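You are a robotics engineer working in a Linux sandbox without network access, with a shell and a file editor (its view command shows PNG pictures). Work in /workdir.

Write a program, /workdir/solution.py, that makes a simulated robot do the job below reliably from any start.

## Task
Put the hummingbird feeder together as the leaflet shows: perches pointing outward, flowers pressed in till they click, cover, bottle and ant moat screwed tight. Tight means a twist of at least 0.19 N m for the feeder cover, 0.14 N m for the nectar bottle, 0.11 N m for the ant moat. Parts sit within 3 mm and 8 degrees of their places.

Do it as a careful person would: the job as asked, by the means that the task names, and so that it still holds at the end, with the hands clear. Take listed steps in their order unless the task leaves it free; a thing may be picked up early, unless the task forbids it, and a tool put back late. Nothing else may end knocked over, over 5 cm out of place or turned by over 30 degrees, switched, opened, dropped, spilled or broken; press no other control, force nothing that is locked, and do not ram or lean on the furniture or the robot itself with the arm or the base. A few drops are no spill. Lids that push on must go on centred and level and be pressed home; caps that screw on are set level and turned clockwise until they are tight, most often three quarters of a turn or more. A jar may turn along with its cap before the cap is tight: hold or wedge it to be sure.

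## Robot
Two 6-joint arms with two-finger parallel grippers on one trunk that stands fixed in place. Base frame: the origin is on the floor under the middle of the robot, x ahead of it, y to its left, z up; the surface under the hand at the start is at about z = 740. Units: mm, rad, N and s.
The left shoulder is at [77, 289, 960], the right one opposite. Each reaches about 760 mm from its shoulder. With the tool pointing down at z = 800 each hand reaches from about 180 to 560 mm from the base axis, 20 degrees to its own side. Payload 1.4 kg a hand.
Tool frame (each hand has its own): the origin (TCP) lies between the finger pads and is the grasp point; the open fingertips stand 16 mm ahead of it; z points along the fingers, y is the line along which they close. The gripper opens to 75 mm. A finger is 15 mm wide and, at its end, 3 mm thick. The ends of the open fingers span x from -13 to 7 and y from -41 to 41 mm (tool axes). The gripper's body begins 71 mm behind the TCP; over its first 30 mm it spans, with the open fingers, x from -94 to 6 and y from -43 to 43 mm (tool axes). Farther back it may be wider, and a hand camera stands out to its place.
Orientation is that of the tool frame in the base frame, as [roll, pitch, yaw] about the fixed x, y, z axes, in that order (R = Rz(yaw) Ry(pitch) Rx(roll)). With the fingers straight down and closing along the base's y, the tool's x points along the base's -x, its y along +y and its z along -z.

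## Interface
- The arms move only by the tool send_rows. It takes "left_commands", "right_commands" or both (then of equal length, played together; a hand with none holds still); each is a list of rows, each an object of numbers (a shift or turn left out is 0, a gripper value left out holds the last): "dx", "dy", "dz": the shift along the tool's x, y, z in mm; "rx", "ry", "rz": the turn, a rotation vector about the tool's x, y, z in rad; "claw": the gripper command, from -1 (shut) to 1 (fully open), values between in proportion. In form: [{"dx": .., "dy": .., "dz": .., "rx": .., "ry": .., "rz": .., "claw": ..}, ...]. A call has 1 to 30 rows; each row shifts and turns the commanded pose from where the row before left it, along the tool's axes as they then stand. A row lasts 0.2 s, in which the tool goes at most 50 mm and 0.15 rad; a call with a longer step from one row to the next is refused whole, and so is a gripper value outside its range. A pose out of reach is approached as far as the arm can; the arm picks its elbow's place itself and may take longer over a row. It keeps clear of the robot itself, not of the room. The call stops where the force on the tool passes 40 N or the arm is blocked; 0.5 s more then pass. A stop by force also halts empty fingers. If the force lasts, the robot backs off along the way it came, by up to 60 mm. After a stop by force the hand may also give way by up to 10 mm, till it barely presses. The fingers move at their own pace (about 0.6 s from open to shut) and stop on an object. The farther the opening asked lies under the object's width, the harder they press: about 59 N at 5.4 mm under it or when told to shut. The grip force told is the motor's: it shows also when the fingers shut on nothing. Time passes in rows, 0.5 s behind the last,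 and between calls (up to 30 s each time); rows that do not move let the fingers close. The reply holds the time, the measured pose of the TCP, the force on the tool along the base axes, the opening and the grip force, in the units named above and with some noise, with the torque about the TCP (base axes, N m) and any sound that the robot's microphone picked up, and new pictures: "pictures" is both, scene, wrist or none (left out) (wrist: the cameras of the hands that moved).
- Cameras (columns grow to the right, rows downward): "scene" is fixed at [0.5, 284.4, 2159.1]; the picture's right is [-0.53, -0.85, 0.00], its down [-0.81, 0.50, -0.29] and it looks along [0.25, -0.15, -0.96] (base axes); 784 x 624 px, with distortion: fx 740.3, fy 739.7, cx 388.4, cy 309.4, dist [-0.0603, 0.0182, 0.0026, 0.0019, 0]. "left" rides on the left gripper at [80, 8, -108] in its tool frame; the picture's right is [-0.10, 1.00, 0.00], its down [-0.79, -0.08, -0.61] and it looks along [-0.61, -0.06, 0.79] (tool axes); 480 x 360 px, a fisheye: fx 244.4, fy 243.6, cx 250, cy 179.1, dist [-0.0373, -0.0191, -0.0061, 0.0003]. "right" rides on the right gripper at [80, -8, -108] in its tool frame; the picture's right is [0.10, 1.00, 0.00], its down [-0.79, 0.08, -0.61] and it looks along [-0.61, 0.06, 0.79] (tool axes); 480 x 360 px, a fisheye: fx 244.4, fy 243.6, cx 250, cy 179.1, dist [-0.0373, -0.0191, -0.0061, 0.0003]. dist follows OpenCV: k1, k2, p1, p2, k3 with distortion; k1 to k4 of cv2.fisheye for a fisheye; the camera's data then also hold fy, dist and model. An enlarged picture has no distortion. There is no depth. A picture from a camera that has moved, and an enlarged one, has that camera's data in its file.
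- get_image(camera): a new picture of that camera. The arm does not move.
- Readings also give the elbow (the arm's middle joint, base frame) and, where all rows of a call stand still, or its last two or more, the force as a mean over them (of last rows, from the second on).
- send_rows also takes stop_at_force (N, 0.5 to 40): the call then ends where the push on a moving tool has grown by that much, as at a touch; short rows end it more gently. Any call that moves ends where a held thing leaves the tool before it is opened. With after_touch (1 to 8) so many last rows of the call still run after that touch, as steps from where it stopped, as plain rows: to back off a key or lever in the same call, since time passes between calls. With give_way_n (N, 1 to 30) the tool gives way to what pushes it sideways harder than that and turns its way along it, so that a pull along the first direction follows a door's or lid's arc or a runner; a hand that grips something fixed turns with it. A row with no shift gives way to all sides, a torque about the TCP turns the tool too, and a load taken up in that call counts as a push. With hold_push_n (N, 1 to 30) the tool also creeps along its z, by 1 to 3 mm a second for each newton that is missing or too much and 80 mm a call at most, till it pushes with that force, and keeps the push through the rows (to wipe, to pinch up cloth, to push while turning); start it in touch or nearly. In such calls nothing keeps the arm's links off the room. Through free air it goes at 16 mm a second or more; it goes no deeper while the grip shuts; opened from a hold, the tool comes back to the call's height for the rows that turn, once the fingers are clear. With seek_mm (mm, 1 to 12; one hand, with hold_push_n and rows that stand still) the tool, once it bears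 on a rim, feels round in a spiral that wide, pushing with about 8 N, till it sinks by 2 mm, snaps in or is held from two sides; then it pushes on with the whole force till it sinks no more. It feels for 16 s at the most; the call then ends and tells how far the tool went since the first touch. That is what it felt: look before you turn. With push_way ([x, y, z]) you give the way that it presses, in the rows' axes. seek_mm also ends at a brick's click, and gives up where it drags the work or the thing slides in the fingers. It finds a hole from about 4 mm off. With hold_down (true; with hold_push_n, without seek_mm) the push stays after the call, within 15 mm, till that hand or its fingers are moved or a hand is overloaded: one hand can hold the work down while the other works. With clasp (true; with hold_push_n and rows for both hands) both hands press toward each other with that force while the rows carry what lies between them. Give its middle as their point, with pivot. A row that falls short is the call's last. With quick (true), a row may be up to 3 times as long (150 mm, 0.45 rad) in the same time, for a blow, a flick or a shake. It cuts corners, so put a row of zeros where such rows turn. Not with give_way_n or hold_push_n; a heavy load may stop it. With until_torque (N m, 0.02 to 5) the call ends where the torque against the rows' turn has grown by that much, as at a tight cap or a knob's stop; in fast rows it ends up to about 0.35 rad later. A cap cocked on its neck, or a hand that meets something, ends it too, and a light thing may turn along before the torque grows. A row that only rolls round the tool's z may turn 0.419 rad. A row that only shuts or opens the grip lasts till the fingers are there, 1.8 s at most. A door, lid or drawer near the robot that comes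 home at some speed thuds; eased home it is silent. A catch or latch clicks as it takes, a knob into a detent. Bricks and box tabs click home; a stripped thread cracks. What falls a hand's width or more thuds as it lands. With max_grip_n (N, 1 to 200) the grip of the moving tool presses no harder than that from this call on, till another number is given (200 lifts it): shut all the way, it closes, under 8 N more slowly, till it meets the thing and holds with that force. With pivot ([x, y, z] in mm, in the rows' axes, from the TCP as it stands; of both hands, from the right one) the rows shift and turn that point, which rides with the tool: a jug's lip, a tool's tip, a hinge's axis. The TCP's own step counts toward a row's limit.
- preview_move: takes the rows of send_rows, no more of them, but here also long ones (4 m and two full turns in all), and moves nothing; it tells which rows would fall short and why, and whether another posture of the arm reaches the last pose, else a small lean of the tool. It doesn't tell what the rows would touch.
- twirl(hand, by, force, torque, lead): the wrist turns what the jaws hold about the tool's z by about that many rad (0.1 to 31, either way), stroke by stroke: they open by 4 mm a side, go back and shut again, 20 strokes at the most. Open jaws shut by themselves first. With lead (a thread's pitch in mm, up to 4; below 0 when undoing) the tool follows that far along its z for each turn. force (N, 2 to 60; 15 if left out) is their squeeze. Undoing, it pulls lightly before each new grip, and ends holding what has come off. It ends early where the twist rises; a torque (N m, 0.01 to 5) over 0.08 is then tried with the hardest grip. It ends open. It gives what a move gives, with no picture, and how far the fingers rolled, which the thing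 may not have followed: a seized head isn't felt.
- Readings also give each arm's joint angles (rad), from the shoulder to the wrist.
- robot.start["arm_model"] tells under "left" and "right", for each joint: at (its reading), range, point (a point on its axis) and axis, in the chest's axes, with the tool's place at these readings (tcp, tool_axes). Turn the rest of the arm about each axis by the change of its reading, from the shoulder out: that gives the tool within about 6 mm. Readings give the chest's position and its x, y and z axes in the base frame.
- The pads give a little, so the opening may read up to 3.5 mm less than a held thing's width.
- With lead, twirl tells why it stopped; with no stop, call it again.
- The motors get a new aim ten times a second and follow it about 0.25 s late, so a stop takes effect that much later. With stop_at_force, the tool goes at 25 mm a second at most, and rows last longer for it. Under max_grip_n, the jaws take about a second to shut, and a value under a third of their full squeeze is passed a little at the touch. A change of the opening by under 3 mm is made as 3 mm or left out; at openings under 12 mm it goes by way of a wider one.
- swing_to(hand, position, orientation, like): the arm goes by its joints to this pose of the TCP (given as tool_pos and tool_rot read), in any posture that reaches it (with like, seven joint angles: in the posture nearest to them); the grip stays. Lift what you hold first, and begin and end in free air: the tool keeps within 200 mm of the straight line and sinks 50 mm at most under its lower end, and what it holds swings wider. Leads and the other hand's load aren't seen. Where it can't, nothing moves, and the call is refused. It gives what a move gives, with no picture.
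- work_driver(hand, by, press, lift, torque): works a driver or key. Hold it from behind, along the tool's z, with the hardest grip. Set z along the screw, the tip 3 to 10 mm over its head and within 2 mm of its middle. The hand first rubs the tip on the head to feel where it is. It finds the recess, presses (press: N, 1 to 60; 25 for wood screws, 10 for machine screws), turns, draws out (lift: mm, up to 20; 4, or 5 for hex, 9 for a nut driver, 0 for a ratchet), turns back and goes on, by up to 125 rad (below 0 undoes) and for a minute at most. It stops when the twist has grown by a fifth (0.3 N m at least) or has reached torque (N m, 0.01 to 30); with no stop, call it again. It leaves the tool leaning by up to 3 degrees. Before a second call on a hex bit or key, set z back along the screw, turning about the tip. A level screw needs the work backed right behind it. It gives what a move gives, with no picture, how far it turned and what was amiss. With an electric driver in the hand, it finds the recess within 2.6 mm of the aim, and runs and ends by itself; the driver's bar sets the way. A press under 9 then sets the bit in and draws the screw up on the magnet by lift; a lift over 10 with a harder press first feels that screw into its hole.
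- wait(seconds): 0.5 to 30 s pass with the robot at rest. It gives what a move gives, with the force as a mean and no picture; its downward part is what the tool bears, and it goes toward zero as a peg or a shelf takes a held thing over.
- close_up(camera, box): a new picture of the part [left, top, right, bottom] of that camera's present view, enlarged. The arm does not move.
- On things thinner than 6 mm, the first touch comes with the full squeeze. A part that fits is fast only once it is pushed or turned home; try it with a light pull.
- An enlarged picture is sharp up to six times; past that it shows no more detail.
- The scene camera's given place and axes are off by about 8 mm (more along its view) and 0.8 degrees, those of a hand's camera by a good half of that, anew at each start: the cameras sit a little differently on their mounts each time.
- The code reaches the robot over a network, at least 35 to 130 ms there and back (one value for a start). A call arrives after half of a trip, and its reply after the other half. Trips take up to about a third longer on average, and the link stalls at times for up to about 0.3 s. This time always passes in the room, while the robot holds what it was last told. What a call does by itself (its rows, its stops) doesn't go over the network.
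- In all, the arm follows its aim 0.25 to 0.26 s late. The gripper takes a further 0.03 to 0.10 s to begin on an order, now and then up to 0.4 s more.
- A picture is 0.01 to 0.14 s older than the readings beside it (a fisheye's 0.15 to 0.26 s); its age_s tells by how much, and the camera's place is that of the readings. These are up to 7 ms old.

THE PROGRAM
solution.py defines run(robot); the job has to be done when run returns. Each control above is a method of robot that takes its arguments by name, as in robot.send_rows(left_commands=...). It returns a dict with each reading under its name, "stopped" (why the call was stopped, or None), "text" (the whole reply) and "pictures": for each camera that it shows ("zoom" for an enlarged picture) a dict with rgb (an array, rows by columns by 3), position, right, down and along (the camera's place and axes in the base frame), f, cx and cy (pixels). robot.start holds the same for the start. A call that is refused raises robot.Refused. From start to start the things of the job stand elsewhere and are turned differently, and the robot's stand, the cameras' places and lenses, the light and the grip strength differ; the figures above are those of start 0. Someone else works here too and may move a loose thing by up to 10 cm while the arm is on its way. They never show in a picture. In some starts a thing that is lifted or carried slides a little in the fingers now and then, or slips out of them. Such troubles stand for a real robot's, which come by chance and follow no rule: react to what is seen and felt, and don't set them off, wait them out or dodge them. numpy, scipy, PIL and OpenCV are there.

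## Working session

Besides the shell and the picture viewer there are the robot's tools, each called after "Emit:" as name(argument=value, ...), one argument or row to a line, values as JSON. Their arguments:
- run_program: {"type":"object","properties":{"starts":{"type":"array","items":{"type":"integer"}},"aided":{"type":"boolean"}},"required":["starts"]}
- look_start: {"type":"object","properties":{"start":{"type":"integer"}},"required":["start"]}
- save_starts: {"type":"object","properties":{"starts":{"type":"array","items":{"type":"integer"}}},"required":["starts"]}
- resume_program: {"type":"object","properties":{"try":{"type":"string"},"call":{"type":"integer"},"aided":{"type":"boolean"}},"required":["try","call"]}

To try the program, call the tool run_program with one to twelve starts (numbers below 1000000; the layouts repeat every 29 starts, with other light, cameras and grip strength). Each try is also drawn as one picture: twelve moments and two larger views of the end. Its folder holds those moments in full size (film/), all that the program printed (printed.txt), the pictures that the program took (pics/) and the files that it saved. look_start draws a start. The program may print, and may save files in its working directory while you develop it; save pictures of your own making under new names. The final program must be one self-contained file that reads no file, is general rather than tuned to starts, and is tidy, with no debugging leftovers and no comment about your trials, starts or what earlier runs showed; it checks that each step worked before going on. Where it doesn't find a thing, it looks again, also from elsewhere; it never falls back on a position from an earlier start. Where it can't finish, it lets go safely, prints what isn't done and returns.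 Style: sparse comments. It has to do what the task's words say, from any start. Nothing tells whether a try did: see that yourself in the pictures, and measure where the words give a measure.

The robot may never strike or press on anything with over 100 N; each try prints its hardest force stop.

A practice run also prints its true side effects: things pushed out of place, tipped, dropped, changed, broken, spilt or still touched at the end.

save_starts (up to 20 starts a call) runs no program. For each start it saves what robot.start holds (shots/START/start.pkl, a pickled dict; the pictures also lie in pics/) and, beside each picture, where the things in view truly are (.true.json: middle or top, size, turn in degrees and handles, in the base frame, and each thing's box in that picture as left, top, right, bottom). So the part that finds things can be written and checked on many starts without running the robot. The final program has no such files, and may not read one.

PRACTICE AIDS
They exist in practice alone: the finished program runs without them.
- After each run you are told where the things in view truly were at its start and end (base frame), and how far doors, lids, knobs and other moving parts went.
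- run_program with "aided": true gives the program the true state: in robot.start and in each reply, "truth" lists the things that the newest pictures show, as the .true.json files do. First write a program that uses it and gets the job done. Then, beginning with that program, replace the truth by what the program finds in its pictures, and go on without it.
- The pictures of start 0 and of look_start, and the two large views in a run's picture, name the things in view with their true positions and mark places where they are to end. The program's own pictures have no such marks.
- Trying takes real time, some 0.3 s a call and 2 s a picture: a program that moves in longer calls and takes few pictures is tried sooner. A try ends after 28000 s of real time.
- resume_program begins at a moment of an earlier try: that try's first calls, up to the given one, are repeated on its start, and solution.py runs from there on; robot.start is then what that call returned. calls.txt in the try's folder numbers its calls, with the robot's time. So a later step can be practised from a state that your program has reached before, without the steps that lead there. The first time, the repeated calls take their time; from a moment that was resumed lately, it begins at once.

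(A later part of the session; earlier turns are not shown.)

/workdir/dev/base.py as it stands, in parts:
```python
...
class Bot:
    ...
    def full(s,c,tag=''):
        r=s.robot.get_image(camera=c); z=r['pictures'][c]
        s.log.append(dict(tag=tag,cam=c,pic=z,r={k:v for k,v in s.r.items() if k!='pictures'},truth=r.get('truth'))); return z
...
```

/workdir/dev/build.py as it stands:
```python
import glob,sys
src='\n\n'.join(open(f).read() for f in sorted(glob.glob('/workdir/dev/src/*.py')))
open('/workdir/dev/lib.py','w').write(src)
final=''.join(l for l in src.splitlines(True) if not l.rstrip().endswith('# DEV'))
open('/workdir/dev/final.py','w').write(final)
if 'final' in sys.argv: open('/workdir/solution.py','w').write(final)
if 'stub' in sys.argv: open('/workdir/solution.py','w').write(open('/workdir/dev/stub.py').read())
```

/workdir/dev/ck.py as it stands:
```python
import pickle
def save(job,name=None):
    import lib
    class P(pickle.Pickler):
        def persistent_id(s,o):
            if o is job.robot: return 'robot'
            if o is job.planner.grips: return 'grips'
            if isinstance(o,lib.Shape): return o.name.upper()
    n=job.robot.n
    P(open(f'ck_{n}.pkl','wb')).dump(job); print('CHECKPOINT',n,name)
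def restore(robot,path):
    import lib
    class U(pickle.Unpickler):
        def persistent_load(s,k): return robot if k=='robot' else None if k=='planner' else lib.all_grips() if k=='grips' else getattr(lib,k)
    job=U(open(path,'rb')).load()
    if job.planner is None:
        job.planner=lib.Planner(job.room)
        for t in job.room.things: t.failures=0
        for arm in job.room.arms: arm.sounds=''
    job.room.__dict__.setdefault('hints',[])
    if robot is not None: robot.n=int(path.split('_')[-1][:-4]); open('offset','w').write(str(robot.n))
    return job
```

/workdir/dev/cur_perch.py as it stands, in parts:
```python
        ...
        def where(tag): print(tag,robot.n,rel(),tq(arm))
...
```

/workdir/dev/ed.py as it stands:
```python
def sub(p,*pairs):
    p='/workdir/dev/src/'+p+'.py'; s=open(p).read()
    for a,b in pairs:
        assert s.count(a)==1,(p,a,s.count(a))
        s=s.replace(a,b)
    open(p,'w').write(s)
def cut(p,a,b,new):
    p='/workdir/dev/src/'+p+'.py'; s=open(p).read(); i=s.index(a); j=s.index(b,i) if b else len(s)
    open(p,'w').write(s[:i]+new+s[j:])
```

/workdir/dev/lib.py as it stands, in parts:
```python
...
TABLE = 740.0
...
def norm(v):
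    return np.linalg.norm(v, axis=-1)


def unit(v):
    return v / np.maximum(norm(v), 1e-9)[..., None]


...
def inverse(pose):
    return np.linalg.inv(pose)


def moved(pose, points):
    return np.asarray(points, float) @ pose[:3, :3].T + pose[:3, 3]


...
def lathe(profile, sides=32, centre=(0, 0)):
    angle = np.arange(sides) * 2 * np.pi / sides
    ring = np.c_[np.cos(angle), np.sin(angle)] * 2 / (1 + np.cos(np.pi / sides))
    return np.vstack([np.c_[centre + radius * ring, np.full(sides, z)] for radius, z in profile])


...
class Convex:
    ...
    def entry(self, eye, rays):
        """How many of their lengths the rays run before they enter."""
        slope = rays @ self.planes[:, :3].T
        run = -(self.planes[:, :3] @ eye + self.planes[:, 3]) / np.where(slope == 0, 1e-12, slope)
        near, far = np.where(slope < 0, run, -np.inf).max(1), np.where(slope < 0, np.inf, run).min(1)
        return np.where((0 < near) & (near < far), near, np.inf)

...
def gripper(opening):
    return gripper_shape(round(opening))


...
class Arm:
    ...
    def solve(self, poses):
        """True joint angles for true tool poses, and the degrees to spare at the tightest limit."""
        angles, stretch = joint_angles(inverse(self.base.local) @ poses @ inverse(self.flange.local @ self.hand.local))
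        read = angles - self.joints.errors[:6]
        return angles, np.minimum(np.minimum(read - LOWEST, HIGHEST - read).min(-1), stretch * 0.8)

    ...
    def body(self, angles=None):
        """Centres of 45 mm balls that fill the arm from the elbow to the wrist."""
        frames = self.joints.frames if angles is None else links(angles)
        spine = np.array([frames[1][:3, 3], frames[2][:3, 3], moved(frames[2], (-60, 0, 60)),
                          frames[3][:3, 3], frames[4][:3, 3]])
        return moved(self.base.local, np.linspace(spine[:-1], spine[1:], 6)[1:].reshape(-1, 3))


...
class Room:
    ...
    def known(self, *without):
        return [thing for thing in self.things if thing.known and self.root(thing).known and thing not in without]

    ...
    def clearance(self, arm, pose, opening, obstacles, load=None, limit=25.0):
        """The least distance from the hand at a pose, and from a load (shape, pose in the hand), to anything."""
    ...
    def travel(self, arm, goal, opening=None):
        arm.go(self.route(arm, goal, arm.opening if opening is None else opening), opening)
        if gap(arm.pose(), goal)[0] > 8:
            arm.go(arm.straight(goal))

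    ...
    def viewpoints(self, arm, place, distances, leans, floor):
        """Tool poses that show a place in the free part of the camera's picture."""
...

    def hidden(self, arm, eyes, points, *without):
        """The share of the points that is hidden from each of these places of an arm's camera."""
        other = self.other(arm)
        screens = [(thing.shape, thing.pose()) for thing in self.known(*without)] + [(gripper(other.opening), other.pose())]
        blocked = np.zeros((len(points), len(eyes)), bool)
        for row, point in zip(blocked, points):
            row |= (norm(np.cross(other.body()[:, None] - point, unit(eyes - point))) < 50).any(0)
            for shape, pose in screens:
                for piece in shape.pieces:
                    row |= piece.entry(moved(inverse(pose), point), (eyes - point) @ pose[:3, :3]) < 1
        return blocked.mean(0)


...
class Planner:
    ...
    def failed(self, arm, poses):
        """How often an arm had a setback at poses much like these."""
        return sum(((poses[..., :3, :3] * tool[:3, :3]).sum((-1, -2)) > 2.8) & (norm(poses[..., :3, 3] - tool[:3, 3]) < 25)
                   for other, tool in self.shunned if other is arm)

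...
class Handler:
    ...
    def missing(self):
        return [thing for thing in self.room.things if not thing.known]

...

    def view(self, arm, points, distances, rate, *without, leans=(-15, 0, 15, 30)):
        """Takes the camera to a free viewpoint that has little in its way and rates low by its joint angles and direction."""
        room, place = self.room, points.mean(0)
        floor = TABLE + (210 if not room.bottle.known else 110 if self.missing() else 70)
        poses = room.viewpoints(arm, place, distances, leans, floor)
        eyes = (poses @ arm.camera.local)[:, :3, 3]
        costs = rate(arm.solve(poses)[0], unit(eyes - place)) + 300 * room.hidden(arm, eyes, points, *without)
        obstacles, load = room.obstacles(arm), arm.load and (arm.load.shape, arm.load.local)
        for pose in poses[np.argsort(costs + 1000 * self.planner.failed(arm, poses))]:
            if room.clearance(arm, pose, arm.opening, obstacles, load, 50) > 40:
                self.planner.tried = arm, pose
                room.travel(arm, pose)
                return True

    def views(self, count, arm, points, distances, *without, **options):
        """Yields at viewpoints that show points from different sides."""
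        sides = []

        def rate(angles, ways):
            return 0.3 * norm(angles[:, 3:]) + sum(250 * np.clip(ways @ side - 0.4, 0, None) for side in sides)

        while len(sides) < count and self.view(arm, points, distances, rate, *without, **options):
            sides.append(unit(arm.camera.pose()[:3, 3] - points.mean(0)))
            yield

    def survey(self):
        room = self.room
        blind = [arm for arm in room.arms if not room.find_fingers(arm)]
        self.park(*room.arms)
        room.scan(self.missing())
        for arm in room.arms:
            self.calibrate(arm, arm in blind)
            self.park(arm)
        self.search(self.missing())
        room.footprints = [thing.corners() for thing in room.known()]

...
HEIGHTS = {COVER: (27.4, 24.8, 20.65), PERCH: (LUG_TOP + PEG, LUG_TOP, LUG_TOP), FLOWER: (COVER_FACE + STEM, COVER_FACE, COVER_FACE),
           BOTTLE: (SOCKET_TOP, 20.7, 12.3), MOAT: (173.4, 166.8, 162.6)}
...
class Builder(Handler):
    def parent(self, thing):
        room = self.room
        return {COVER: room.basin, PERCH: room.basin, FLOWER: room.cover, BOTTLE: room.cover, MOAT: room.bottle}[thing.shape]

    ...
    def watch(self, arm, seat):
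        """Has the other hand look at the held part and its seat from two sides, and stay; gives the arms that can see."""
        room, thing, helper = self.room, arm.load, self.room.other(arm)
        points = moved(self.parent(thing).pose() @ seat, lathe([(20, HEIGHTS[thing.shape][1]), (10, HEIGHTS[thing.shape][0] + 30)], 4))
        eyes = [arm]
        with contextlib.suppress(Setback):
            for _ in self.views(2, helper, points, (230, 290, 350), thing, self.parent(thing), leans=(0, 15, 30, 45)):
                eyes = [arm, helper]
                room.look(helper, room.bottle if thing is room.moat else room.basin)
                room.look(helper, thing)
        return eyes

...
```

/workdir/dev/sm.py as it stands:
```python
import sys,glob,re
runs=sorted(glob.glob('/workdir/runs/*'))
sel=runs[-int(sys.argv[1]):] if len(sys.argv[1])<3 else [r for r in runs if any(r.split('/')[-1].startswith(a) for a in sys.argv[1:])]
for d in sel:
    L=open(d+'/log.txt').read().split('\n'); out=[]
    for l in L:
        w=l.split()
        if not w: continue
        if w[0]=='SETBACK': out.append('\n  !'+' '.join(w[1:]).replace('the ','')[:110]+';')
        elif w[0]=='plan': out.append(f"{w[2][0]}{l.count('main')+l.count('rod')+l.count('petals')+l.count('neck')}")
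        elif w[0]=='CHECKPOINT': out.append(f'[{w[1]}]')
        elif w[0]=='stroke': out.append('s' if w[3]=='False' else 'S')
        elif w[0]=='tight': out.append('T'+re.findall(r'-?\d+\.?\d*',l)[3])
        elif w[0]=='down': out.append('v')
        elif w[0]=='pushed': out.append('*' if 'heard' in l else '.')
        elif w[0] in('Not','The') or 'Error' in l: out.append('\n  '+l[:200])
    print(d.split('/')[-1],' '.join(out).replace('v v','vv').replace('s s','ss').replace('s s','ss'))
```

```bash
cd /workdir/dev; cat > /tmp/e5.py <<'E'
from ed import *
cut('f_room',"    def hidden(",None,'''    def hidden(self, arm, poses, points, *without):
        """The share of the points that is hidden from an arm's camera at each of some tool poses."""
        other, eyes = self.other(arm), (poses @ arm.camera.local)[:, :3, 3]
        screens = [(thing.shape, thing.pose()) for thing in self.known(*without)] + [(gripper(other.opening), other.pose())]
        blocked = np.zeros((len(points), len(eyes)), bool)
        for row, point in zip(blocked, points):
            row |= (norm(np.cross(other.body()[:, None] - point, unit(eyes - point))) < 50).any(0)
            for piece in gripper(arm.opening).pieces:
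                row |= piece.entry(arm.camera.local[:3, 3], np.einsum('ni,nij->nj', point - eyes, poses[:, :3, :3])) < 1
            for shape, pose in screens:
                for piece in shape.pieces:
                    row |= piece.entry(moved(inverse(pose), point), (eyes - point) @ pose[:3, :3]) < 1
        return blocked.mean(0)
''')
cut('h_job',"    def view(","    def survey(",'''    def view(self, arm, points, distances, rate, *without, leans=(-15, 0, 15, 30)):
        """Takes the camera to a free viewpoint that has little in its way and rates low by its joint angles and offset."""
        room, place = self.room, points.mean(0)
        floor = TABLE + (210 if not room.bottle.known else 110 if self.missing() else 70)
        poses = room.viewpoints(arm, place, distances, leans, floor)
        costs = rate(arm.solve(poses)[0], (poses @ arm.camera.local)[:, :3, 3] - place)
        costs += 200 * room.hidden(arm, poses, points, *without) + 1000 * self.planner.failed(arm, poses)
        obstacles, load = room.obstacles(arm), arm.load and (arm.load.shape, arm.load.local)
        for pose in poses[np.argsort(costs)[:np.isfinite(costs).sum()]]:
            if room.clearance(arm, pose, arm.opening, obstacles, load, 50) > 40:
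                self.planner.tried = arm, pose
                room.travel(arm, pose)
                return True

    def views(self, count, arm, points, distances, *without, **options):
        """Yields at near and steep viewpoints that show points from different sides."""
        sides = []

        def rate(angles, offsets):
            likeness = np.max([unit(offsets) @ side for side in sides] + [np.full(len(offsets), 0.4)], 0)
            ease = 0.2 * norm(angles[:, 3:]) + 0.2 * norm(offsets) - 100 * unit(offsets)[:, 2]
            return np.where(likeness < 0.95, ease + 250 * likeness, np.inf)

        while len(sides) < count and self.view(arm, points, distances, rate, *without, **options):
            sides.append(unit(arm.camera.pose()[:3, 3] - points.mean(0)))
            yield

''')
sub('i_feeder',("""        points = moved(self.parent(thing).pose() @ seat, lathe([(20, HEIGHTS[thing.shape][1]), (10, HEIGHTS[thing.shape][0] + 30)], 4))
        eyes = [arm]
""","""        outlines = [(45, HEIGHTS[thing.shape][1] - 15), (12, HEIGHTS[thing.shape][0] + 20)]
        points, eyes = moved(self.parent(thing).pose() @ seat, lathe(outlines, 6)), [arm]
"""))
E
python - < /tmp/e5.py; python build.py; OMP_NUM_THREADS=1 python t25.py 4:667:bottle 2:486:bottle 2:688:moat 1:950:bottle 5:202:perch 4:426:flower 6:474:bottle
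```

```text
4 bottle right [ 400. -128.  781.]
     left basin 61 / 173 dist 373 az 66 el 32
     left bottle 155 / 226 dist 342 az 66 el 22
   2 0.3 s
2 bottle right [286. -93. 781.]
     left basin 45 / 212 dist 385 az 100 el 49
     left bottle 177 / 227 dist 337 az 100 el 42
     left basin 70 / 211 dist 314 az 58 el 33
     left bottle 117 / 245 dist 282 az 58 el 22
   2 0.4 s
2 moat right [ 300. -104.  938.]
     left bottle 173 / 189 dist 428 az 101 el 61
     left moat 97 / 103 dist 277 az 101 el 41
     left bottle 196 / 202 dist 395 az 149 el 49
     left moat 110 / 122 dist 282 az 149 el 22
   2 0.2 s
1 bottle right [378. -71. 781.]
     left basin 66 / 228 dist 313 az 98 el 33
     left bottle 129 / 246 dist 282 az 98 el 22
     left basin 49 / 209 dist 383 az -172 el 46
     left bottle 154 / 231 dist 338 az -172 el 38
   2 0.4 s
5 perch right [332. -68. 755.]
     left basin 84 / 158 dist 415 az 71 el 25
     left perch 24 / 33 dist 341 az 64 el 22
   2 0.3 s
4 flower left [419. -83. 773.]
     right basin 61 / 226 dist 278 az -98 el 39
     right flower 31 / 35 dist 281 az -102 el 24
     right basin 47 / 220 dist 372 az 156 el 48
     right flower 14 / 32 dist 337 az 166 el 40
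   2 0.4 s
6 bottle right [302. -56. 781.]
     left basin 42 / 215 dist 385 az 134 el 49
     left bottle 160 / 230 dist 337 az 134 el 42
     left basin 72 / 207 dist 313 az 62 el 33
     left bottle 146 / 248 dist 282 az 62 el 22
   2 0.4 s
```

Emit:
run_program(
  starts=[7,8,9,10,11,12,13,14,15,16,17,18],
  aided=true,
)

```text
start 7: the program ran to its end; ended at 1306 s after 754 calls; force stops 0; side effects: feeder bottle is still touched; picture: runs/046_start7/film.png
truly, at the start (base frame, mm): feeder basin middle [431.0, 130.0, 754.0], turned 88.0 degrees; perch middle [346.0, 370.0, 746.0], turned 28.0 degrees; perch middle [311.0, 534.0, 746.0], turned -166.0 degrees; perch middle [539.0, 573.0, 746.0], turned 147.0 degrees; perch middle [494.0, 329.0, 761.0], turned 1.0 degrees; perch middle [300.0, 99.0, 746.0], turned -83.0 degrees; feeder cover middle [356.0, -94.0, 756.0], turned 169.0 degrees; feeding flower middle [307.0, 245.0, 750.0], turned 111.0 degrees; feeding flower middle [397.0, 546.0, 750.0], turned 85.0 degrees; feeding flower middle [391.0, 465.0, 750.0], turned -112.0 degrees; feeding flower middle [557.0, 285.0, 750.0], turned 136.0 degrees; feeding flower middle [551.0, 403.0, 750.0], turned -38.0 degrees; nectar bottle middle [601.0, -121.0, 827.0], turned 0.0 degrees; ant moat middle [479.0, -329.0, 762.0], turned 14.0 degrees; drying board middle [472.0, 381.0, 750.0], turned -89.0 degrees; bottle block middle [558.0, -55.0, 755.0], turned -122.0 degrees
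truly, at the end (base frame, mm): feeder basin middle [230.0, 68.0, 747.0], turned -168.0 degrees; perch middle [193.0, -20.0, 737.0], turned -114.0 degrees; perch middle [213.0, 152.0, 744.0], turned 103.0 degrees; perch middle [291.0, 0.0, 774.0], turned -47.0 degrees; perch middle [305.0, 105.0, 779.0], turned 26.0 degrees; perch middle [145.0, 73.0, 718.0], turned 173.0 degrees; feeder cover middle [223.0, 62.0, 768.0], turned -27.0 degrees; feeding flower middle [215.0, 106.0, 765.0], turned 132.0 degrees; feeding flower middle [206.0, 23.0, 761.0], turned 150.0 degrees; feeding flower middle [182.0, 68.0, 753.0], turned 89.0 degrees; feeding flower middle [259.0, 84.0, 782.0], turned 58.0 degrees; feeding flower middle [253.0, 32.0, 779.0], turned -150.0 degrees; nectar bottle middle [193.0, 62.0, 847.0], turned -128.0 degrees; ant moat middle [327.0, 163.0, 769.0], turned 78.0 degrees; drying board middle [472.0, 380.0, 750.0], turned -89.0 degrees
cpu 162 calls 754 None

start 8: the program ran to its end; ended at 1557 s after 842 calls; force stops 0; side effects: none; picture: runs/046_start8/film.png
truly, at the start (base frame, mm): feeder basin middle [495.0, -50.0, 754.0], turned -90.0 degrees; perch middle [287.0, 77.0, 746.0], turned -170.0 degrees; perch middle [308.0, 457.0, 746.0], turned 107.0 degrees; perch middle [338.0, -86.0, 746.0], turned 114.0 degrees; perch middle [632.0, -130.0, 746.0], turned 62.0 degrees; perch middle [627.0, -39.0, 746.0], turned -105.0 degrees; feeder cover middle [403.0, -280.0, 756.0], turned 180.0 degrees; feeding flower middle [573.0, 137.0, 750.0], turned -53.0 degrees; feeding flower middle [353.0, 305.0, 750.0], turned 93.0 degrees; feeding flower middle [371.0, 255.0, 750.0], turned 93.0 degrees; feeding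 flower middle [344.0, 171.0, 750.0], turned -109.0 degrees; feeding flower middle [570.0, 209.0, 750.0], turned -57.0 degrees; nectar bottle middle [410.0, -488.0, 768.0], turned -89.0 degrees; ant moat middle [573.0, -445.0, 762.0], turned 54.0 degrees; drying board middle [450.0, 240.0, 750.0], turned -90.0 degrees; bottle block middle [550.0, -300.0, 755.0], turned -90.0 degrees
truly, at the end (base frame, mm): feeder basin middle [350.0, -87.0, 754.0], turned -54.0 degrees; perch middle [281.0, -138.0, 757.0], turned -144.0 degrees; perch middle [281.0, -30.0, 757.0], turned 144.0 degrees; perch middle [446.0, -84.0, 757.0], turned 1.0 degrees; perch middle [383.0, -171.0, 757.0], turned -71.0 degrees; perch middle [383.0, 3.0, 757.0], turned 73.0 degrees; feeder cover middle [355.0, -84.0, 776.0], turned -67.0 degrees; feeding flower middle [326.0, -51.0, 776.0], turned 135.0 degrees; feeding flower middle [359.0, -128.0, 776.0], turned -89.0 degrees; feeding flower middle [398.0, -94.0, 776.0], turned 76.0 degrees; feeding flower middle [377.0, -46.0, 776.0], turned 71.0 degrees; feeding flower middle [314.0, -101.0, 776.0], turned 23.0 degrees; nectar bottle middle [355.0, -84.0, 860.0], turned 19.0 degrees; ant moat middle [355.0, -84.0, 970.0], turned 140.0 degrees; drying board middle [450.0, 240.0, 750.0], turned -90.0 degrees; bottle block middle [550.0, -300.0, 755.0], turned -90.0 degrees
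cpu 184 calls 842 None

start 9: the program ran to its end; ended at 1600 s after 927 calls; force stops 0; side effects: none; picture: runs/046_start9/film.png
truly, at the start (base frame, mm): feeder basin middle [555.0, -27.0, 754.0], turned 170.0 degrees; perch middle [632.0, 375.0, 746.0], turned -83.0 degrees; perch middle [549.0, 342.0, 746.0], turned 29.0 degrees; perch middle [531.0, 175.0, 746.0], turned -139.0 degrees; perch middle [344.0, 103.0, 746.0], turned 31.0 degrees; perch middle [340.0, 13.0, 746.0], turned 152.0 degrees; feeder cover middle [371.0, -271.0, 756.0], turned 176.0 degrees; feeding flower middle [307.0, 401.0, 751.0], turned -74.0 degrees; feeding flower middle [310.0, 271.0, 750.0], turned 44.0 degrees; feeding flower middle [468.0, 126.0, 750.0], turned 176.0 degrees; feeding flower middle [408.0, 479.0, 750.0], turned -180.0 degrees; feeding flower middle [607.0, 111.0, 750.0], turned 81.0 degrees; nectar bottle middle [547.0, -344.0, 827.0], turned -62.0 degrees; ant moat middle [478.0, -523.0, 762.0], turned -100.0 degrees; drying board middle [420.0, 312.0, 750.0], turned -90.0 degrees; bottle block middle [553.0, -258.0, 755.0], turned -64.0 degrees
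truly, at the end (base frame, mm): feeder basin middle [378.0, -95.0, 754.0], turned -10.0 degrees; perch middle [459.0, -132.0, 757.0], turned -28.0 degrees; perch middle [444.0, -26.0, 757.0], turned 45.0 degrees; perch middle [363.0, -179.0, 757.0], turned -100.0 degrees; perch middle [288.0, -102.0, 757.0], turned -172.0 degrees; perch middle [339.0, -8.0, 757.0], turned 116.0 degrees; feeder cover middle [379.0, -89.0, 776.0], turned -10.0 degrees; feeding flower middle [335.0, -96.0, 776.0], turned -96.0 degrees; feeding flower middle [359.0, -50.0, 776.0], turned 32.0 degrees; feeding flower middle [410.0, -59.0, 776.0], turned 101.0 degrees; feeding flower middle [418.0, -110.0, 776.0], turned -144.0 degrees; feeding flower middle [371.0, -133.0, 776.0], turned -14.0 degrees; nectar bottle middle [379.0, -89.0, 860.0], turned 123.0 degrees; ant moat middle [379.0, -89.0, 970.0], turned 117.0 degrees; drying board middle [420.0, 312.0, 750.0], turned -90.0 degrees; bottle block middle [553.0, -258.0, 755.0], turned -64.0 degrees
cpu 212 calls 927 None

start 10: the program ran to its end; ended at 1498 s after 827 calls; force stops 0; side effects: none; picture: runs/046_start10/film.png
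truly, at the start (base frame, mm): feeder basin middle [446.0, 95.0, 754.0], turned -72.0 degrees; perch middle [372.0, 570.0, 746.0], turned 165.0 degrees; perch middle [299.0, 474.0, 746.0], turned 92.0 degrees; perch middle [301.0, 264.0, 746.0], turned -142.0 degrees; perch middle [372.0, 345.0, 755.0], turned -23.0 degrees; perch middle [659.0, 478.0, 746.0], turned 169.0 degrees; feeder cover middle [435.0, -185.0, 756.0], turned -117.0 degrees; feeding flower middle [376.0, 242.0, 750.0], turned 76.0 degrees; feeding flower middle [575.0, 412.0, 750.0], turned -79.0 degrees; feeding flower middle [468.0, 549.0, 750.0], turned -178.0 degrees; feeding flower middle [302.0, 85.0, 750.0], turned 80.0 degrees; feeding flower middle [570.0, 310.0, 750.0], turned -112.0 degrees; nectar bottle middle [587.0, -99.0, 768.0], turned -180.0 degrees; ant moat middle [620.0, -395.0, 762.0], turned -77.0 degrees; drying board middle [450.0, 390.0, 750.0], turned -90.0 degrees; bottle block middle [634.0, -184.0, 755.0], turned -80.0 degrees
truly, at the end (base frame, mm): feeder basin middle [352.0, -65.0, 754.0], turned 159.0 degrees; perch middle [381.0, 16.0, 757.0], turned 71.0 degrees; perch middle [274.0, -120.0, 757.0], turned -146.0 degrees; perch middle [374.0, -158.0, 757.0], turned -74.0 degrees; perch middle [278.0, -13.0, 757.0], turned 141.0 degrees; perch middle [440.0, -73.0, 757.0], turned -2.0 degrees; feeder cover middle [350.0, -70.0, 776.0], turned 119.0 degrees; feeding flower middle [331.0, -110.0, 776.0], turned -163.0 degrees; feeding flower middle [306.0, -65.0, 776.0], turned 133.0 degrees; feeding flower middle [382.0, -100.0, 776.0], turned -127.0 degrees; feeding flower middle [341.0, -27.0, 776.0], turned 28.0 degrees; feeding flower middle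 [388.0, -48.0, 776.0], turned -23.0 degrees; nectar bottle middle [350.0, -70.0, 860.0], turned -91.0 degrees; ant moat middle [350.0, -70.0, 970.0], turned -128.0 degrees; drying board middle [450.0, 390.0, 750.0], turned -90.0 degrees
cpu 168 calls 827 None

start 11: the program ran to its end; ended at 1559 s after 818 calls; force stops 1, the hardest at 46 N; side effects: none; picture: runs/046_start11/film.png
truly, at the start (base frame, mm): feeder basin middle [502.0, -37.0, 754.0], turned 96.0 degrees; perch middle [295.0, 451.0, 746.0], turned -77.0 degrees; perch middle [249.0, 120.0, 746.0], turned -107.0 degrees; perch middle [242.0, 250.0, 746.0], turned 94.0 degrees; perch middle [567.0, 250.0, 746.0], turned -165.0 degrees; perch middle [345.0, 44.0, 746.0], turned -82.0 degrees; feeder cover middle [370.0, -227.0, 756.0], turned 84.0 degrees; feeding flower middle [311.0, 184.0, 750.0], turned 121.0 degrees; feeding flower middle [493.0, 376.0, 750.0], turned -34.0 degrees; feeding flower middle [496.0, 260.0, 750.0], turned -14.0 degrees; feeding flower middle [292.0, 335.0, 750.0], turned -140.0 degrees; feeding flower middle [282.0, -120.0, 750.0], turned -128.0 degrees; nectar bottle middle [485.0, -475.0, 768.0], turned -89.0 degrees; ant moat middle [318.0, -365.0, 762.0], turned -28.0 degrees; bottle block middle [500.0, -250.0, 755.0], turned -90.0 degrees; drying board middle [400.0, 290.0, 750.0], turned -90.0 degrees
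truly, at the end (base frame, mm): feeder basin middle [329.0, -33.0, 754.0], turned -38.0 degrees; perch middle [276.0, -100.0, 757.0], turned -128.0 degrees; perch middle [247.0, 3.0, 757.0], turned 161.0 degrees; perch middle [420.0, -4.0, 757.0], turned 16.0 degrees; perch middle [383.0, -105.0, 757.0], turned -56.0 degrees; perch middle [336.0, 62.0, 757.0], turned 88.0 degrees; feeder cover middle [332.0, -29.0, 776.0], turned -159.0 degrees; feeding flower middle [316.0, 12.0, 776.0], turned 123.0 degrees; feeding flower middle [321.0, -71.0, 776.0], turned 15.0 degrees; feeding flower middle [366.0, -1.0, 776.0], turned -108.0 degrees; feeding flower middle [369.0, -52.0, 776.0], turned -153.0 degrees; feeding flower middle [288.0, -31.0, 776.0], turned 111.0 degrees; nectar bottle middle [332.0, -29.0, 860.0], turned 29.0 degrees; ant moat middle [332.0, -29.0, 970.0], turned -108.0 degrees; drying board middle [400.0, 290.0, 750.0], turned -90.0 degrees; bottle block middle [500.0, -250.0, 755.0], turned -90.0 degrees
cpu 189 calls 818 None

start 12: the program ran to its end; ended at 1523 s after 830 calls; force stops 0; side effects: none; picture: runs/046_start12/film.png
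truly, at the start (base frame, mm): feeder basin middle [378.0, 11.0, 754.0], turned -61.0 degrees; perch middle [682.0, 238.0, 746.0], turned -27.0 degrees; perch middle [471.0, 342.0, 761.0], turned 0.0 degrees; perch middle [313.0, 397.0, 746.0], turned -40.0 degrees; perch middle [359.0, 226.0, 746.0], turned -5.0 degrees; perch middle [540.0, 32.0, 746.0], turned 5.0 degrees; feeder cover middle [407.0, -252.0, 756.0], turned 30.0 degrees; feeding flower middle [368.0, 465.0, 750.0], turned -43.0 degrees; feeding flower middle [330.0, 172.0, 750.0], turned 9.0 degrees; feeding flower middle [532.0, 313.0, 750.0], turned 119.0 degrees; feeding flower middle [300.0, 248.0, 750.0], turned -148.0 degrees; feeding flower middle [559.0, 118.0, 750.0], turned 83.0 degrees; nectar bottle middle [675.0, -301.0, 767.0], turned -15.0 degrees; ant moat middle [592.0, -103.0, 762.0], turned -173.0 degrees; drying board middle [450.0, 290.0, 750.0], turned -90.0 degrees; bottle block middle [567.0, -289.0, 755.0], turned -89.0 degrees
truly, at the end (base frame, mm): feeder basin middle [370.0, -53.0, 754.0], turned 53.0 degrees; perch middle [440.0, 2.0, 757.0], turned 35.0 degrees; perch middle [336.0, -136.0, 757.0], turned -107.0 degrees; perch middle [339.0, 37.0, 757.0], turned 107.0 degrees; perch middle [438.0, -105.0, 757.0], turned -37.0 degrees; perch middle [274.0, -49.0, 757.0], turned 179.0 degrees; feeder cover middle [365.0, -50.0, 776.0], turned 5.0 degrees; feeding flower middle [325.0, -67.0, 776.0], turned -10.0 degrees; feeding flower middle [388.0, -13.0, 776.0], turned 150.0 degrees; feeding flower middle [369.0, -94.0, 776.0], turned 26.0 degrees; feeding flower middle [337.0, -17.0, 776.0], turned 26.0 degrees; feeding flower middle [408.0, -60.0, 776.0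], turned 151.0 degrees; nectar bottle middle [365.0, -50.0, 860.0], turned 4.0 degrees; ant moat middle [365.0, -50.0, 970.0], turned -143.0 degrees; drying board middle [450.0, 290.0, 750.0], turned -90.0 degrees; bottle block middle [567.0, -289.0, 755.0], turned -89.0 degrees
cpu 171 calls 830 None

start 13: the program ran to its end; ended at 1676 s after 966 calls; force stops 0; side effects: none; picture: runs/046_start13/film.png
truly, at the start (base frame, mm): feeder basin middle [524.0, 101.0, 754.0], turned 90.0 degrees; perch middle [358.0, 623.0, 746.0], turned -10.0 degrees; perch middle [312.0, 553.0, 746.0], turned 161.0 degrees; perch middle [352.0, 226.0, 746.0], turned -6.0 degrees; perch middle [583.0, 437.0, 746.0], turned 67.0 degrees; perch middle [594.0, 592.0, 746.0], turned -58.0 degrees; feeder cover middle [416.0, -239.0, 756.0], turned -122.0 degrees; feeding flower middle [574.0, 334.0, 750.0], turned -81.0 degrees; feeding flower middle [362.0, 405.0, 750.0], turned -6.0 degrees; feeding flower middle [466.0, 224.0, 750.0], turned 13.0 degrees; feeding flower middle [298.0, 415.0, 750.0], turned 13.0 degrees; feeding flower middle [542.0, 245.0, 750.0], turned 49.0 degrees; nectar bottle middle [626.0, -201.0, 768.0], turned -49.0 degrees; ant moat middle [390.0, 9.0, 762.0], turned 94.0 degrees; drying board middle [450.0, 440.0, 750.0], turned -90.0 degrees; bottle block middle [611.0, -92.0, 755.0], turned -101.0 degrees
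truly, at the end (base frame, mm): feeder basin middle [376.0, -55.0, 754.0], turned 0.0 degrees; perch middle [376.0, -140.0, 757.0], turned -90.0 degrees; perch middle [429.0, 25.0, 757.0], turned 54.0 degrees; perch middle [463.0, -77.0, 757.0], turned -17.0 degrees; perch middle [289.0, -78.0, 757.0], turned -161.0 degrees; perch middle [322.0, 24.0, 757.0], turned 127.0 degrees; feeder cover middle [376.0, -49.0, 776.0], turned 44.0 degrees; feeding flower middle [332.0, -41.0, 776.0], turned 169.0 degrees; feeding flower middle [406.0, -81.0, 776.0], turned 47.0 degrees; feeding flower middle [370.0, -6.0, 776.0], turned 130.0 degrees; feeding flower middle [355.0, -88.0, 776.0], turned -26.0 degrees; feeding flower middle [415.0, -30.0, 776.0], turned -54.0 degrees; nectar bottle middle [376.0, -49.0, 860.0], turned -119.0 degrees; ant moat middle [376.0, -49.0, 970.0], turned -172.0 degrees; drying board middle [450.0, 440.0, 750.0], turned -90.0 degrees
cpu 209 calls 966 None

start 14: the program ran to its end; ended at 1104 s after 668 calls; force stops 0; side effects: none; picture: runs/046_start14/film.png
truly, at the start (base frame, mm): feeder basin middle [480.0, -75.0, 754.0], turned 101.0 degrees; perch middle [524.0, 411.0, 746.0], turned 98.0 degrees; perch middle [306.0, 108.0, 746.0], turned -128.0 degrees; perch middle [467.0, 445.0, 746.0], turned -93.0 degrees; perch middle [659.0, 281.0, 746.0], turned -164.0 degrees; perch middle [300.0, 17.0, 746.0], turned 160.0 degrees; feeder cover middle [339.0, -357.0, 756.0], turned 12.0 degrees; feeding flower middle [549.0, 199.0, 750.0], turned -122.0 degrees; feeding flower middle [372.0, 85.0, 750.0], turned 132.0 degrees; feeding flower middle [342.0, 401.0, 750.0], turned 155.0 degrees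; feeding flower middle [333.0, -42.0, 750.0], turned -78.0 degrees; feeding flower middle [341.0, -128.0, 750.0], turned 1.0 degrees; nectar bottle middle [543.0, -227.0, 827.0], turned 147.0 degrees; ant moat middle [472.0, -443.0, 762.0], turned -115.0 degrees; drying board middle [450.0, 240.0, 750.0], turned -90.0 degrees; bottle block middle [496.0, -309.0, 755.0], turned -81.0 degrees
truly, at the end (base frame, mm): feeder basin middle [416.0, 46.0, 754.0], turned 122.0 degrees; perch middle [390.0, 132.0, 757.0], turned 102.0 degrees; perch middle [321.0, 49.0, 757.0], turned 175.0 degrees; perch middle [482.0, -15.0, 757.0], turned -40.0 degrees; perch middle [489.0, 92.0, 757.0], turned 32.0 degrees; perch middle [378.0, -41.0, 757.0], turned -113.0 degrees; feeder cover middle [412.0, 43.0, 776.0], turned 139.0 degrees; feeding flower middle [408.0, -1.0, 776.0], turned -136.0 degrees; feeding flower middle [452.0, 26.0, 776.0], turned 164.0 degrees; feeding flower middle [369.0, 34.0, 776.0], turned 98.0 degrees; feeding flower middle [441.0, 76.0, 776.0], turned -43.0 degrees; feeding flower middle [305.0, -490.0, 751.0], turned -27.0 degrees; nectar bottle middle [543.0, -227.0, 827.0], turned 147.0 degrees; ant moat middle [472.0, -443.0, 762.0], turned -115.0 degrees; bottle block middle [496.0, -309.0, 755.0], turned -81.0 degrees; drying board middle [461.0, 243.0, 750.0], turned -85.0 degrees
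cpu 105 calls 668 None

start 15: the program ran to its end; ended at 1650 s after 884 calls; force stops 0; side effects: none; picture: runs/046_start15/film.png
truly, at the start (base frame, mm): feeder basin middle [545.0, 1.0, 754.0], turned -92.0 degrees; perch middle [643.0, 131.0, 746.0], turned -38.0 degrees; perch middle [361.0, 114.0, 746.0], turned 165.0 degrees; perch middle [370.0, 37.0, 746.0], turned 86.0 degrees; perch middle [353.0, 202.0, 746.0], turned 85.0 degrees; perch middle [656.0, 244.0, 746.0], turned 38.0 degrees; feeder cover middle [443.0, -307.0, 756.0], turned -4.0 degrees; feeding flower middle [595.0, 320.0, 750.0], turned -85.0 degrees; feeding flower middle [521.0, 506.0, 751.0], turned -90.0 degrees; feeding flower middle [374.0, 322.0, 750.0], turned 6.0 degrees; feeding flower middle [356.0, 261.0, 750.0], turned -38.0 degrees; feeding flower middle [383.0, -33.0, 750.0], turned -98.0 degrees; nectar bottle middle [581.0, -384.0, 768.0], turned 162.0 degrees; ant moat middle [497.0, -184.0, 762.0], turned -15.0 degrees; drying board middle [489.0, 310.0, 750.0], turned -88.0 degrees; bottle block middle [600.0, -250.0, 755.0], turned -90.0 degrees
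truly, at the end (base frame, mm): feeder basin middle [439.0, -132.0, 754.0], turned 74.0 degrees; perch middle [348.0, -161.0, 757.0], turned -160.0 degrees; perch middle [521.0, -156.0, 757.0], turned -16.0 degrees; perch middle [485.0, -55.0, 757.0], turned 57.0 degrees; perch middle [378.0, -59.0, 757.0], turned 128.0 degrees; perch middle [437.0, -222.0, 757.0], turned -88.0 degrees; feeder cover middle [434.0, -130.0, 776.0], turned -114.0 degrees; feeding flower middle [404.0, -163.0, 776.0], turned 143.0 degrees; feeding flower middle [456.0, -169.0, 776.0], turned 163.0 degrees; feeding flower middle [477.0, -122.0, 776.0], turned -65.0 degrees; feeding flower middle [439.0, -87.0, 776.0], turned -17.0 degrees; feeding flower middle [394.0, -112.0, 776.0], turned -144.0 degrees; nectar bottle middle [434.0, -130.0, 860.0], turned -113.0 degrees; ant moat middle [434.0, -130.0, 970.0], turned 121.0 degrees; drying board middle [489.0, 310.0, 750.0], turned -88.0 degrees
cpu 205 calls 884 None

start 16: the program ran to its end; ended at 2309 s after 1145 calls; force stops 0; side effects: none; picture: runs/046_start16/film.png
truly, at the start (base frame, mm): feeder basin middle [455.0, 30.0, 754.0], turned 100.0 degrees; perch middle [376.0, 303.0, 746.0], turned 108.0 degrees; perch middle [685.0, 172.0, 746.0], turned -72.0 degrees; perch middle [356.0, 396.0, 746.0], turned 66.0 degrees; perch middle [687.0, 90.0, 746.0], turned -83.0 degrees; perch middle [424.0, 571.0, 746.0], turned 123.0 degrees; feeder cover middle [454.0, -398.0, 756.0], turned -50.0 degrees; feeding flower middle [592.0, 150.0, 750.0], turned 79.0 degrees; feeding flower middle [420.0, 489.0, 750.0], turned 40.0 degrees; feeding flower middle [382.0, 201.0, 750.0], turned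 -28.0 degrees; feeding flower middle [593.0, 268.0, 752.0], turned 126.0 degrees; feeding flower middle [623.0, 392.0, 750.0], turned -39.0 degrees; nectar bottle middle [693.0, 5.0, 768.0], turned -56.0 degrees; ant moat middle [696.0, -144.0, 762.0], turned -156.0 degrees; bottle block middle [600.0, -200.0, 755.0], turned -90.0 degrees; drying board middle [512.0, 340.0, 750.0], turned -86.0 degrees
truly, at the end (base frame, mm): feeder basin middle [458.0, -146.0, 754.0], turned 1.0 degrees; perch middle [371.0, -170.0, 757.0], turned -161.0 degrees; perch middle [545.0, -165.0, 757.0], turned -8.0 degrees; perch middle [403.0, -68.0, 757.0], turned 126.0 degrees; perch middle [510.0, -67.0, 757.0], turned 55.0 degrees; perch middle [459.0, -232.0, 757.0], turned -89.0 degrees; feeder cover middle [457.0, -141.0, 776.0], turned -143.0 degrees; feeding flower middle [483.0, -105.0, 776.0], turned -10.0 degrees; feeding flower middle [416.0, -155.0, 776.0], turned 107.0 degrees; feeding flower middle [431.0, -106.0, 776.0], turned 34.0 degrees; feeding flower middle [458.0, -185.0, 776.0], turned 134.0 degrees; feeding flower middle [500.0, -154.0, 776.0], turned -173.0 degrees; nectar bottle middle [457.0, -141.0, 860.0], turned 106.0 degrees; ant moat middle [457.0, -141.0, 970.0], turned 134.0 degrees; drying board middle [512.0, 340.0, 750.0], turned -86.0 degrees
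cpu 568 calls 1145 None

start 17: the program ran to its end; ended at 1285 s after 631 calls; force stops 0; side effects: none; picture: runs/046_start17/film.png
truly, at the start (base frame, mm): feeder basin middle [545.0, 100.0, 754.0], turned -90.0 degrees; perch middle [636.0, 247.0, 746.0], turned -138.0 degrees; perch middle [331.0, 201.0, 746.0], turned -159.0 degrees; perch middle [661.0, 382.0, 746.0], turned -163.0 degrees; perch middle [382.0, 568.0, 746.0], turned 106.0 degrees; perch middle [412.0, 132.0, 746.0], turned 44.0 degrees; feeder cover middle [440.0, -186.0, 756.0], turned -75.0 degrees; feeding flower middle [531.0, 478.0, 752.0], turned -84.0 degrees; feeding flower middle [390.0, 274.0, 750.0], turned -117.0 degrees; feeding flower middle [448.0, 227.0, 750.0], turned -99.0 degrees; feeding flower middle [561.0, 568.0, 750.0], turned 25.0 degrees; feeding flower middle [663.0, 144.0, 750.0], turned 112.0 degrees; nectar bottle middle [426.0, -326.0, 768.0], turned -78.0 degrees; ant moat middle [393.0, 31.0, 762.0], turned -23.0 degrees; drying board middle [463.0, 381.0, 750.0], turned -86.0 degrees; bottle block middle [600.0, -150.0, 755.0], turned -90.0 degrees
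truly, at the end (base frame, mm): feeder basin middle [409.0, -130.0, 754.0], turned 29.0 degrees; perch middle [451.0, -205.0, 757.0], turned -61.0 degrees; perch middle [324.0, -88.0, 757.0], turned 155.0 degrees; perch middle [417.0, -35.0, 757.0], turned 84.0 degrees; perch middle [345.0, -193.0, 757.0], turned -133.0 degrees; perch middle [496.0, -108.0, 757.0], turned 11.0 degrees; feeder cover middle [407.0, -126.0, 776.0], turned -51.0 degrees; feeding flower middle [531.0, 500.0, 750.0], turned -111.0 degrees; feeding flower middle [423.0, -167.0, 776.0], turned 59.0 degrees; feeding flower middle [451.0, -123.0, 776.0], turned -69.0 degrees; feeding flower middle [603.0, 620.0, 752.0], turned -161.0 degrees; feeding flower middle [418.0, -83.0, 776.0], turned 151.0 degrees; nectar bottle middle [426.0, -326.0, 768.0], turned -78.0 degrees; ant moat middle [393.0, 31.0, 762.0], turned -23.0 degrees; drying board middle [462.0, 382.0, 750.0], turned -85.0 degrees
cpu 396 calls 631 None

start 18: the program ran to its end; ended at 760 s after 451 calls; force stops 0; side effects: none; picture: runs/046_start18/film.png
truly, at the start (base frame, mm): feeder basin middle [495.0, 100.0, 754.0], turned -90.0 degrees; perch middle [592.0, 311.0, 746.0], turned -162.0 degrees; perch middle [307.0, 471.0, 746.0], turned -111.0 degrees; perch middle [307.0, 343.0, 746.0], turned -76.0 degrees; perch middle [580.0, 235.0, 746.0], turned -176.0 degrees; perch middle [613.0, 409.0, 746.0], turned 137.0 degrees; feeder cover middle [345.0, -143.0, 756.0], turned -119.0 degrees; feeding flower middle [525.0, 222.0, 750.0], turned 113.0 degrees; feeding flower middle [314.0, 200.0, 750.0], turned -109.0 degrees; feeding flower middle [607.0, 132.0, 750.0], turned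 -102.0 degrees; feeding flower middle [401.0, 558.0, 750.0], turned -97.0 degrees; feeding flower middle [304.0, 76.0, 750.0], turned 168.0 degrees; nectar bottle middle [566.0, -263.0, 768.0], turned -143.0 degrees; ant moat middle [522.0, -46.0, 762.0], turned 88.0 degrees; drying board middle [450.0, 390.0, 750.0], turned -90.0 degrees; bottle block middle [550.0, -150.0, 755.0], turned -90.0 degrees
truly, at the end (base frame, mm): feeder basin middle [349.0, 46.0, 754.0], turned 168.0 degrees; perch middle [315.0, -161.0, 746.0], turned -60.0 degrees; perch middle [307.0, 471.0, 746.0], turned -111.0 degrees; perch middle [281.0, -20.0, 757.0], turned -140.0 degrees; perch middle [367.0, 130.0, 757.0], turned 78.0 degrees; perch middle [613.0, 409.0, 746.0], turned 137.0 degrees; feeder cover middle [348.0, 40.0, 776.0], turned 28.0 degrees; feeding flower middle [525.0, 222.0, 750.0], turned 113.0 degrees; feeding flower middle [314.0, 200.0, 750.0], turned -109.0 degrees; feeding flower middle [607.0, 132.0, 750.0], turned -102.0 degrees; nectar bottle middle [566.0, -263.0, 768.0], turned -143.0 degrees; ant moat middle [522.0, -46.0, 762.0], turned 88.0 degrees; drying board middle [450.0, 390.0, 750.0], turned -90.0 degrees
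cpu 119 calls 451 None
```

```bash
cd /workdir/dev; mkdir -p /tmp/v046; cp -r src lib.py /tmp/v046/; python sm.py 046 | cut -c1-330
```

```text
046_start10 [50] c1 c1 b1 b1 c1 c1 vv s S s T20.39 [141] p2 p2 p1 p1 vv . [193] p1 p1 vv . [224] p1 p1 vv vv . [300] p1 p1 vv . [328] s p1 p1 vv . [367] f1 f1 vv * [401] f1 
  !409 left hand met something; f1 f1 vv * [447] f1 f1 vv * [478] f1 f1 vv * [508] f1 f1 vv * [544] b1 b1 vv ssss S s T11.22 [673] m1 m1 vv sssssss S s T163.27 [821] 
  The feeder is put together.
046_start11 [51] p1 p1 b1 b1 c1 c1 vv s S s T20.58 [149] f1 f1 p1 p1 vv . [202] p1 p1 
  !212 left arm wasstopped: stopped in row 11 (left hand): held thing left tool; commanded pose is now measured ; p1 p1 vv . [245] p2 p2 p1 p1 vv . [287] p1 p1 vv . [313] s p2 p2 p1 p2 p1 p1 vv . [393] f1 f1 vv * [423] f1 f1 vv * [451] f1 f1 vv * [478] f1 f1 vv * [509] f1 f1 vv * [536] b1 
  !539 bottle is not where it was; b1 b1 vv 
  !597 left arm wasstopped: stopped in row 2 (left hand): force on tool passed its limit at 46 N (readings are f; ssss S s T11.42 [670] m1 m1 vv ssssss S s T162.33 [811] 
  The feeder is put together.
046_start12 [49] b1 b1 c1 c1 vv s S s T20.39 [131] p2 p2 p1 p1 vv . [172] p1 p1 vv v . [223] p1 p1 vv . [254] p2 p2 p1 p1 vv . [305] p2 p2 p1 p1 vv . [349] f1 f1 vv * [382] f1 f1 vv * [419] f1 f1 vv * [455] f1 
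  !462 left hand met something; f1 f1 vv * [493] f1 f1 vv * [522] b2 b2 b1 b1 vv ssss S s T11.39 [656] m2 m2 m1 
  !679 right hand met something; m1 m1 vv ssssss S s T162.69 [821] 
  The feeder is put together.
046_start13 [47] m1 
  !49 moat is not where it was; m1 m1 m1 b1 b1 c1 c1 vv s S s T20.44 [158] p1 p1 vv . [184] p2 p2 p1 p1 vv . [235] p1 p1 vv vv . [300] p1 p1 vv . [333] p1 p1 p1 p1 vv . [384] f1 f1 vv * [417] f1 f1 vv * [451] f1 f1 vv v * [496] f1 f1 vv * [530] f1 f1 vv * [560] b2 b2 
  !579 bottle is not where it was; b1 b1 vv ssss S s T11.66 [714] m1 m1 v 
  !768 left arm wasstopped: out of reach; m1 vv v ssssssss S s T163.43 [959] 
  The feeder is put together.
046_start14 [48] f1 f1 f1 f1 b1 b1 c1 c1 vv s S s T20.44 [166] p1 p1 vv . [199] p1 p1 vv . [234] p2 p2 p1 p1 vv . [284] p2 p2 p1 p1 vv . [333] s p1 p1 vv . [376] f1 f1 vv * [411] f1 f1 vv * [445] f1 
  !451 flower is not where it was; f1 f1 vv * [491] f1 f1 vv 
  !571 flower could not be lined up; f1 vv 
  !623 flower could not be lined up; f1 
  !629 flower could not be lined up; f2 
  !635 left hand met something; f2 
  !639 left hand met something; f2 
  !643 left hand met something; f2 
  !647 left hand met something; f2 
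  !651 left hand met something; f1 
  !655 left hand met something; f1 
  !659 left hand met something; f1 
  !663 left hand met something; 
  Not finished: the left hand met something. Not fitted: flower, flower, bottle, moat
046_start15 [85] m1 m1 f1 f1 b1 b1 c1 c1 vv s S s T20.54 [201] p1 p1 vv . [227] p1 p1 vv . [261] s p1 p1 vv . [301] p2 p2 p1 p1 vv . [353] p2 
  !362 hand did not get to perch; p2 p2 p1 p1 vv . [413] f1 f1 vv * [442] f1 f1 vv * [478] f1 f1 vv * [506] f1 f1 vv * [548] f2 f2 f1 f1 vv * [612] b1 b1 vv ssss S s T10.67 [714] m1 m1 m1 vv sssssss S s T163.13 [878] 
  The feeder is put together.
046_start16 [55] b1 b1 c1 c1 vv s S s T20.53 [135] p1 p1 p1 p1 vv . [185] p1 p1 p1 p1 vv . [233] p2 p2 p1 p1 vv . [281] s p1 p1 vv . [328] p2 p2 p1 p1 vv . [381] f1 f1 vv * [417] f1 f1 vv * [444] f2 f1 f1 
  !456 left hand met something; f1 f1 vv * [489] f1 f2 f2 f1 f1 vv * [545] f1 f1 f1 f1 vv * [600] b2 b1 b2 b2 
  !621 bottle is not where it was; b1 b1 vv vv vv vv v 
  !798 bottle did not go in; b1 vv vv v ssss S s T11.35 [956] m2 m2 m1 m1 vv ssssssss S s T162.94 [1137] 
  The feeder is put together.
046_start17 [53] c1 c1 b1 b1 c1 c1 vv s S s T20.47 [150] p1 p1 vv . [176] p2 
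  !179 perch is not where it was; p2 p2 p1 p1 vv . [239] p1 p1 vv . [268] s p1 p1 
  !305 feeder is not where it was; p1 vv vv v . [413] p2 p2 p1 p1 vv . [458] f1 f1 vv * [497] f2 f2 f1 f1 vv * [551] f1 f1 vv * [589] f2 
  !600 grip on flower failed; s f1 
  !619 flower is not where it was; 
  !623 no way was found to take flower to its place; 
  !624 no way was found to take flower to its place; 
  !625 no way was found to take flower to its place; 
  !626 no way was found to take flower to its place; 
  !627 no way was found to take flower to its place; 
  !628 no way was found to take flower to its place; 
  Not finished: no way was found to take the flower to its place. Not fitted: flower, flower, bottle, moat
046_start18 [99] f1 f1 b1 b1 c1 c1 vv vv s S s T20.65 [232] p1 p1 vv . [256] p1 p1 vv v . [295] p2 p2 p1 p1 
  !338 feeder does not show; p1 
  !354 feeder does not show; p1 
  !368 feeder does not show; p1 
  !384 feeder does not show; p1 
  !402 feeder does not show; p1 
  !414 feeder does not show; p1 
  !424 feeder does not show; p1 
  !440 feeder does not show; p1 
  Not finished: the feeder does not show. Not fitted: perch, perch, perch, flower, flower, flower, flower, flower, bottle, moat
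046_start7 [54] c1 c1 b1 b1 c1 c1 vv s S s T20.74 [156] p1 p1 vv . [187] p1 p1 vv . [219] p1 p1 vv . [249] p1 p1 vv . [281] p1 p2 p1 p1 vv . [327] f1 f1 vv * [355] f1 f1 vv * [388] f1 
  !395 left hand met something; f1 f1 vv * [424] f3 f1 f1 vv * [463] f1 f1 vv * [490] b1 b1 vv ssss S s T11.15 [620] m1 m1 
  !638 feeder is not where it was; m1 
  !750 moat is not where it was; 
  Not finished: a bottle was not found. Not fitted: bottle, moat
046_start8 [51] p1 p1 b1 b1 c1 c1 vv s S s T20.63 [155] p1 p1 vv . [191] p1 p1 p1 p1 vv vv v . [288] p2 p2 p1 p1 vv . [332] p1 p1 vv . [363] p1 p1 vv . [390] f1 f1 vv * [416] f1 f2 f2 f2 f1 f1 vv * [480] f1 f1 vv * [507] f1 f1 vv * [539] f1 f1 vv * [566] b1 b1 vv ssss S s T11.62 [696] m1 m1 vv ssssss S s T162.38 [834] 
  The feeder is put together.
046_start9 [109] p1 p1 b1 b1 c1 c1 vv s S s T20.74 [212] p1 p1 vv . [240] p1 p1 vv . [272] p1 p1 vv vv . [351] p2 p2 p1 p1 vv . [397] s p1 p1 p1 p1 vv . [456] f1 f1 vv * [493] f1 f1 vv * [524] f1 f1 vv * [556] f2 f2 f1 f1 f1 vv * [613] f1 f1 vv * [646] b1 b1 vv ssss S s T11.5 [773] m1 m1 vv sssssss S s T163.18 [920] 
  The feeder is put together.
```

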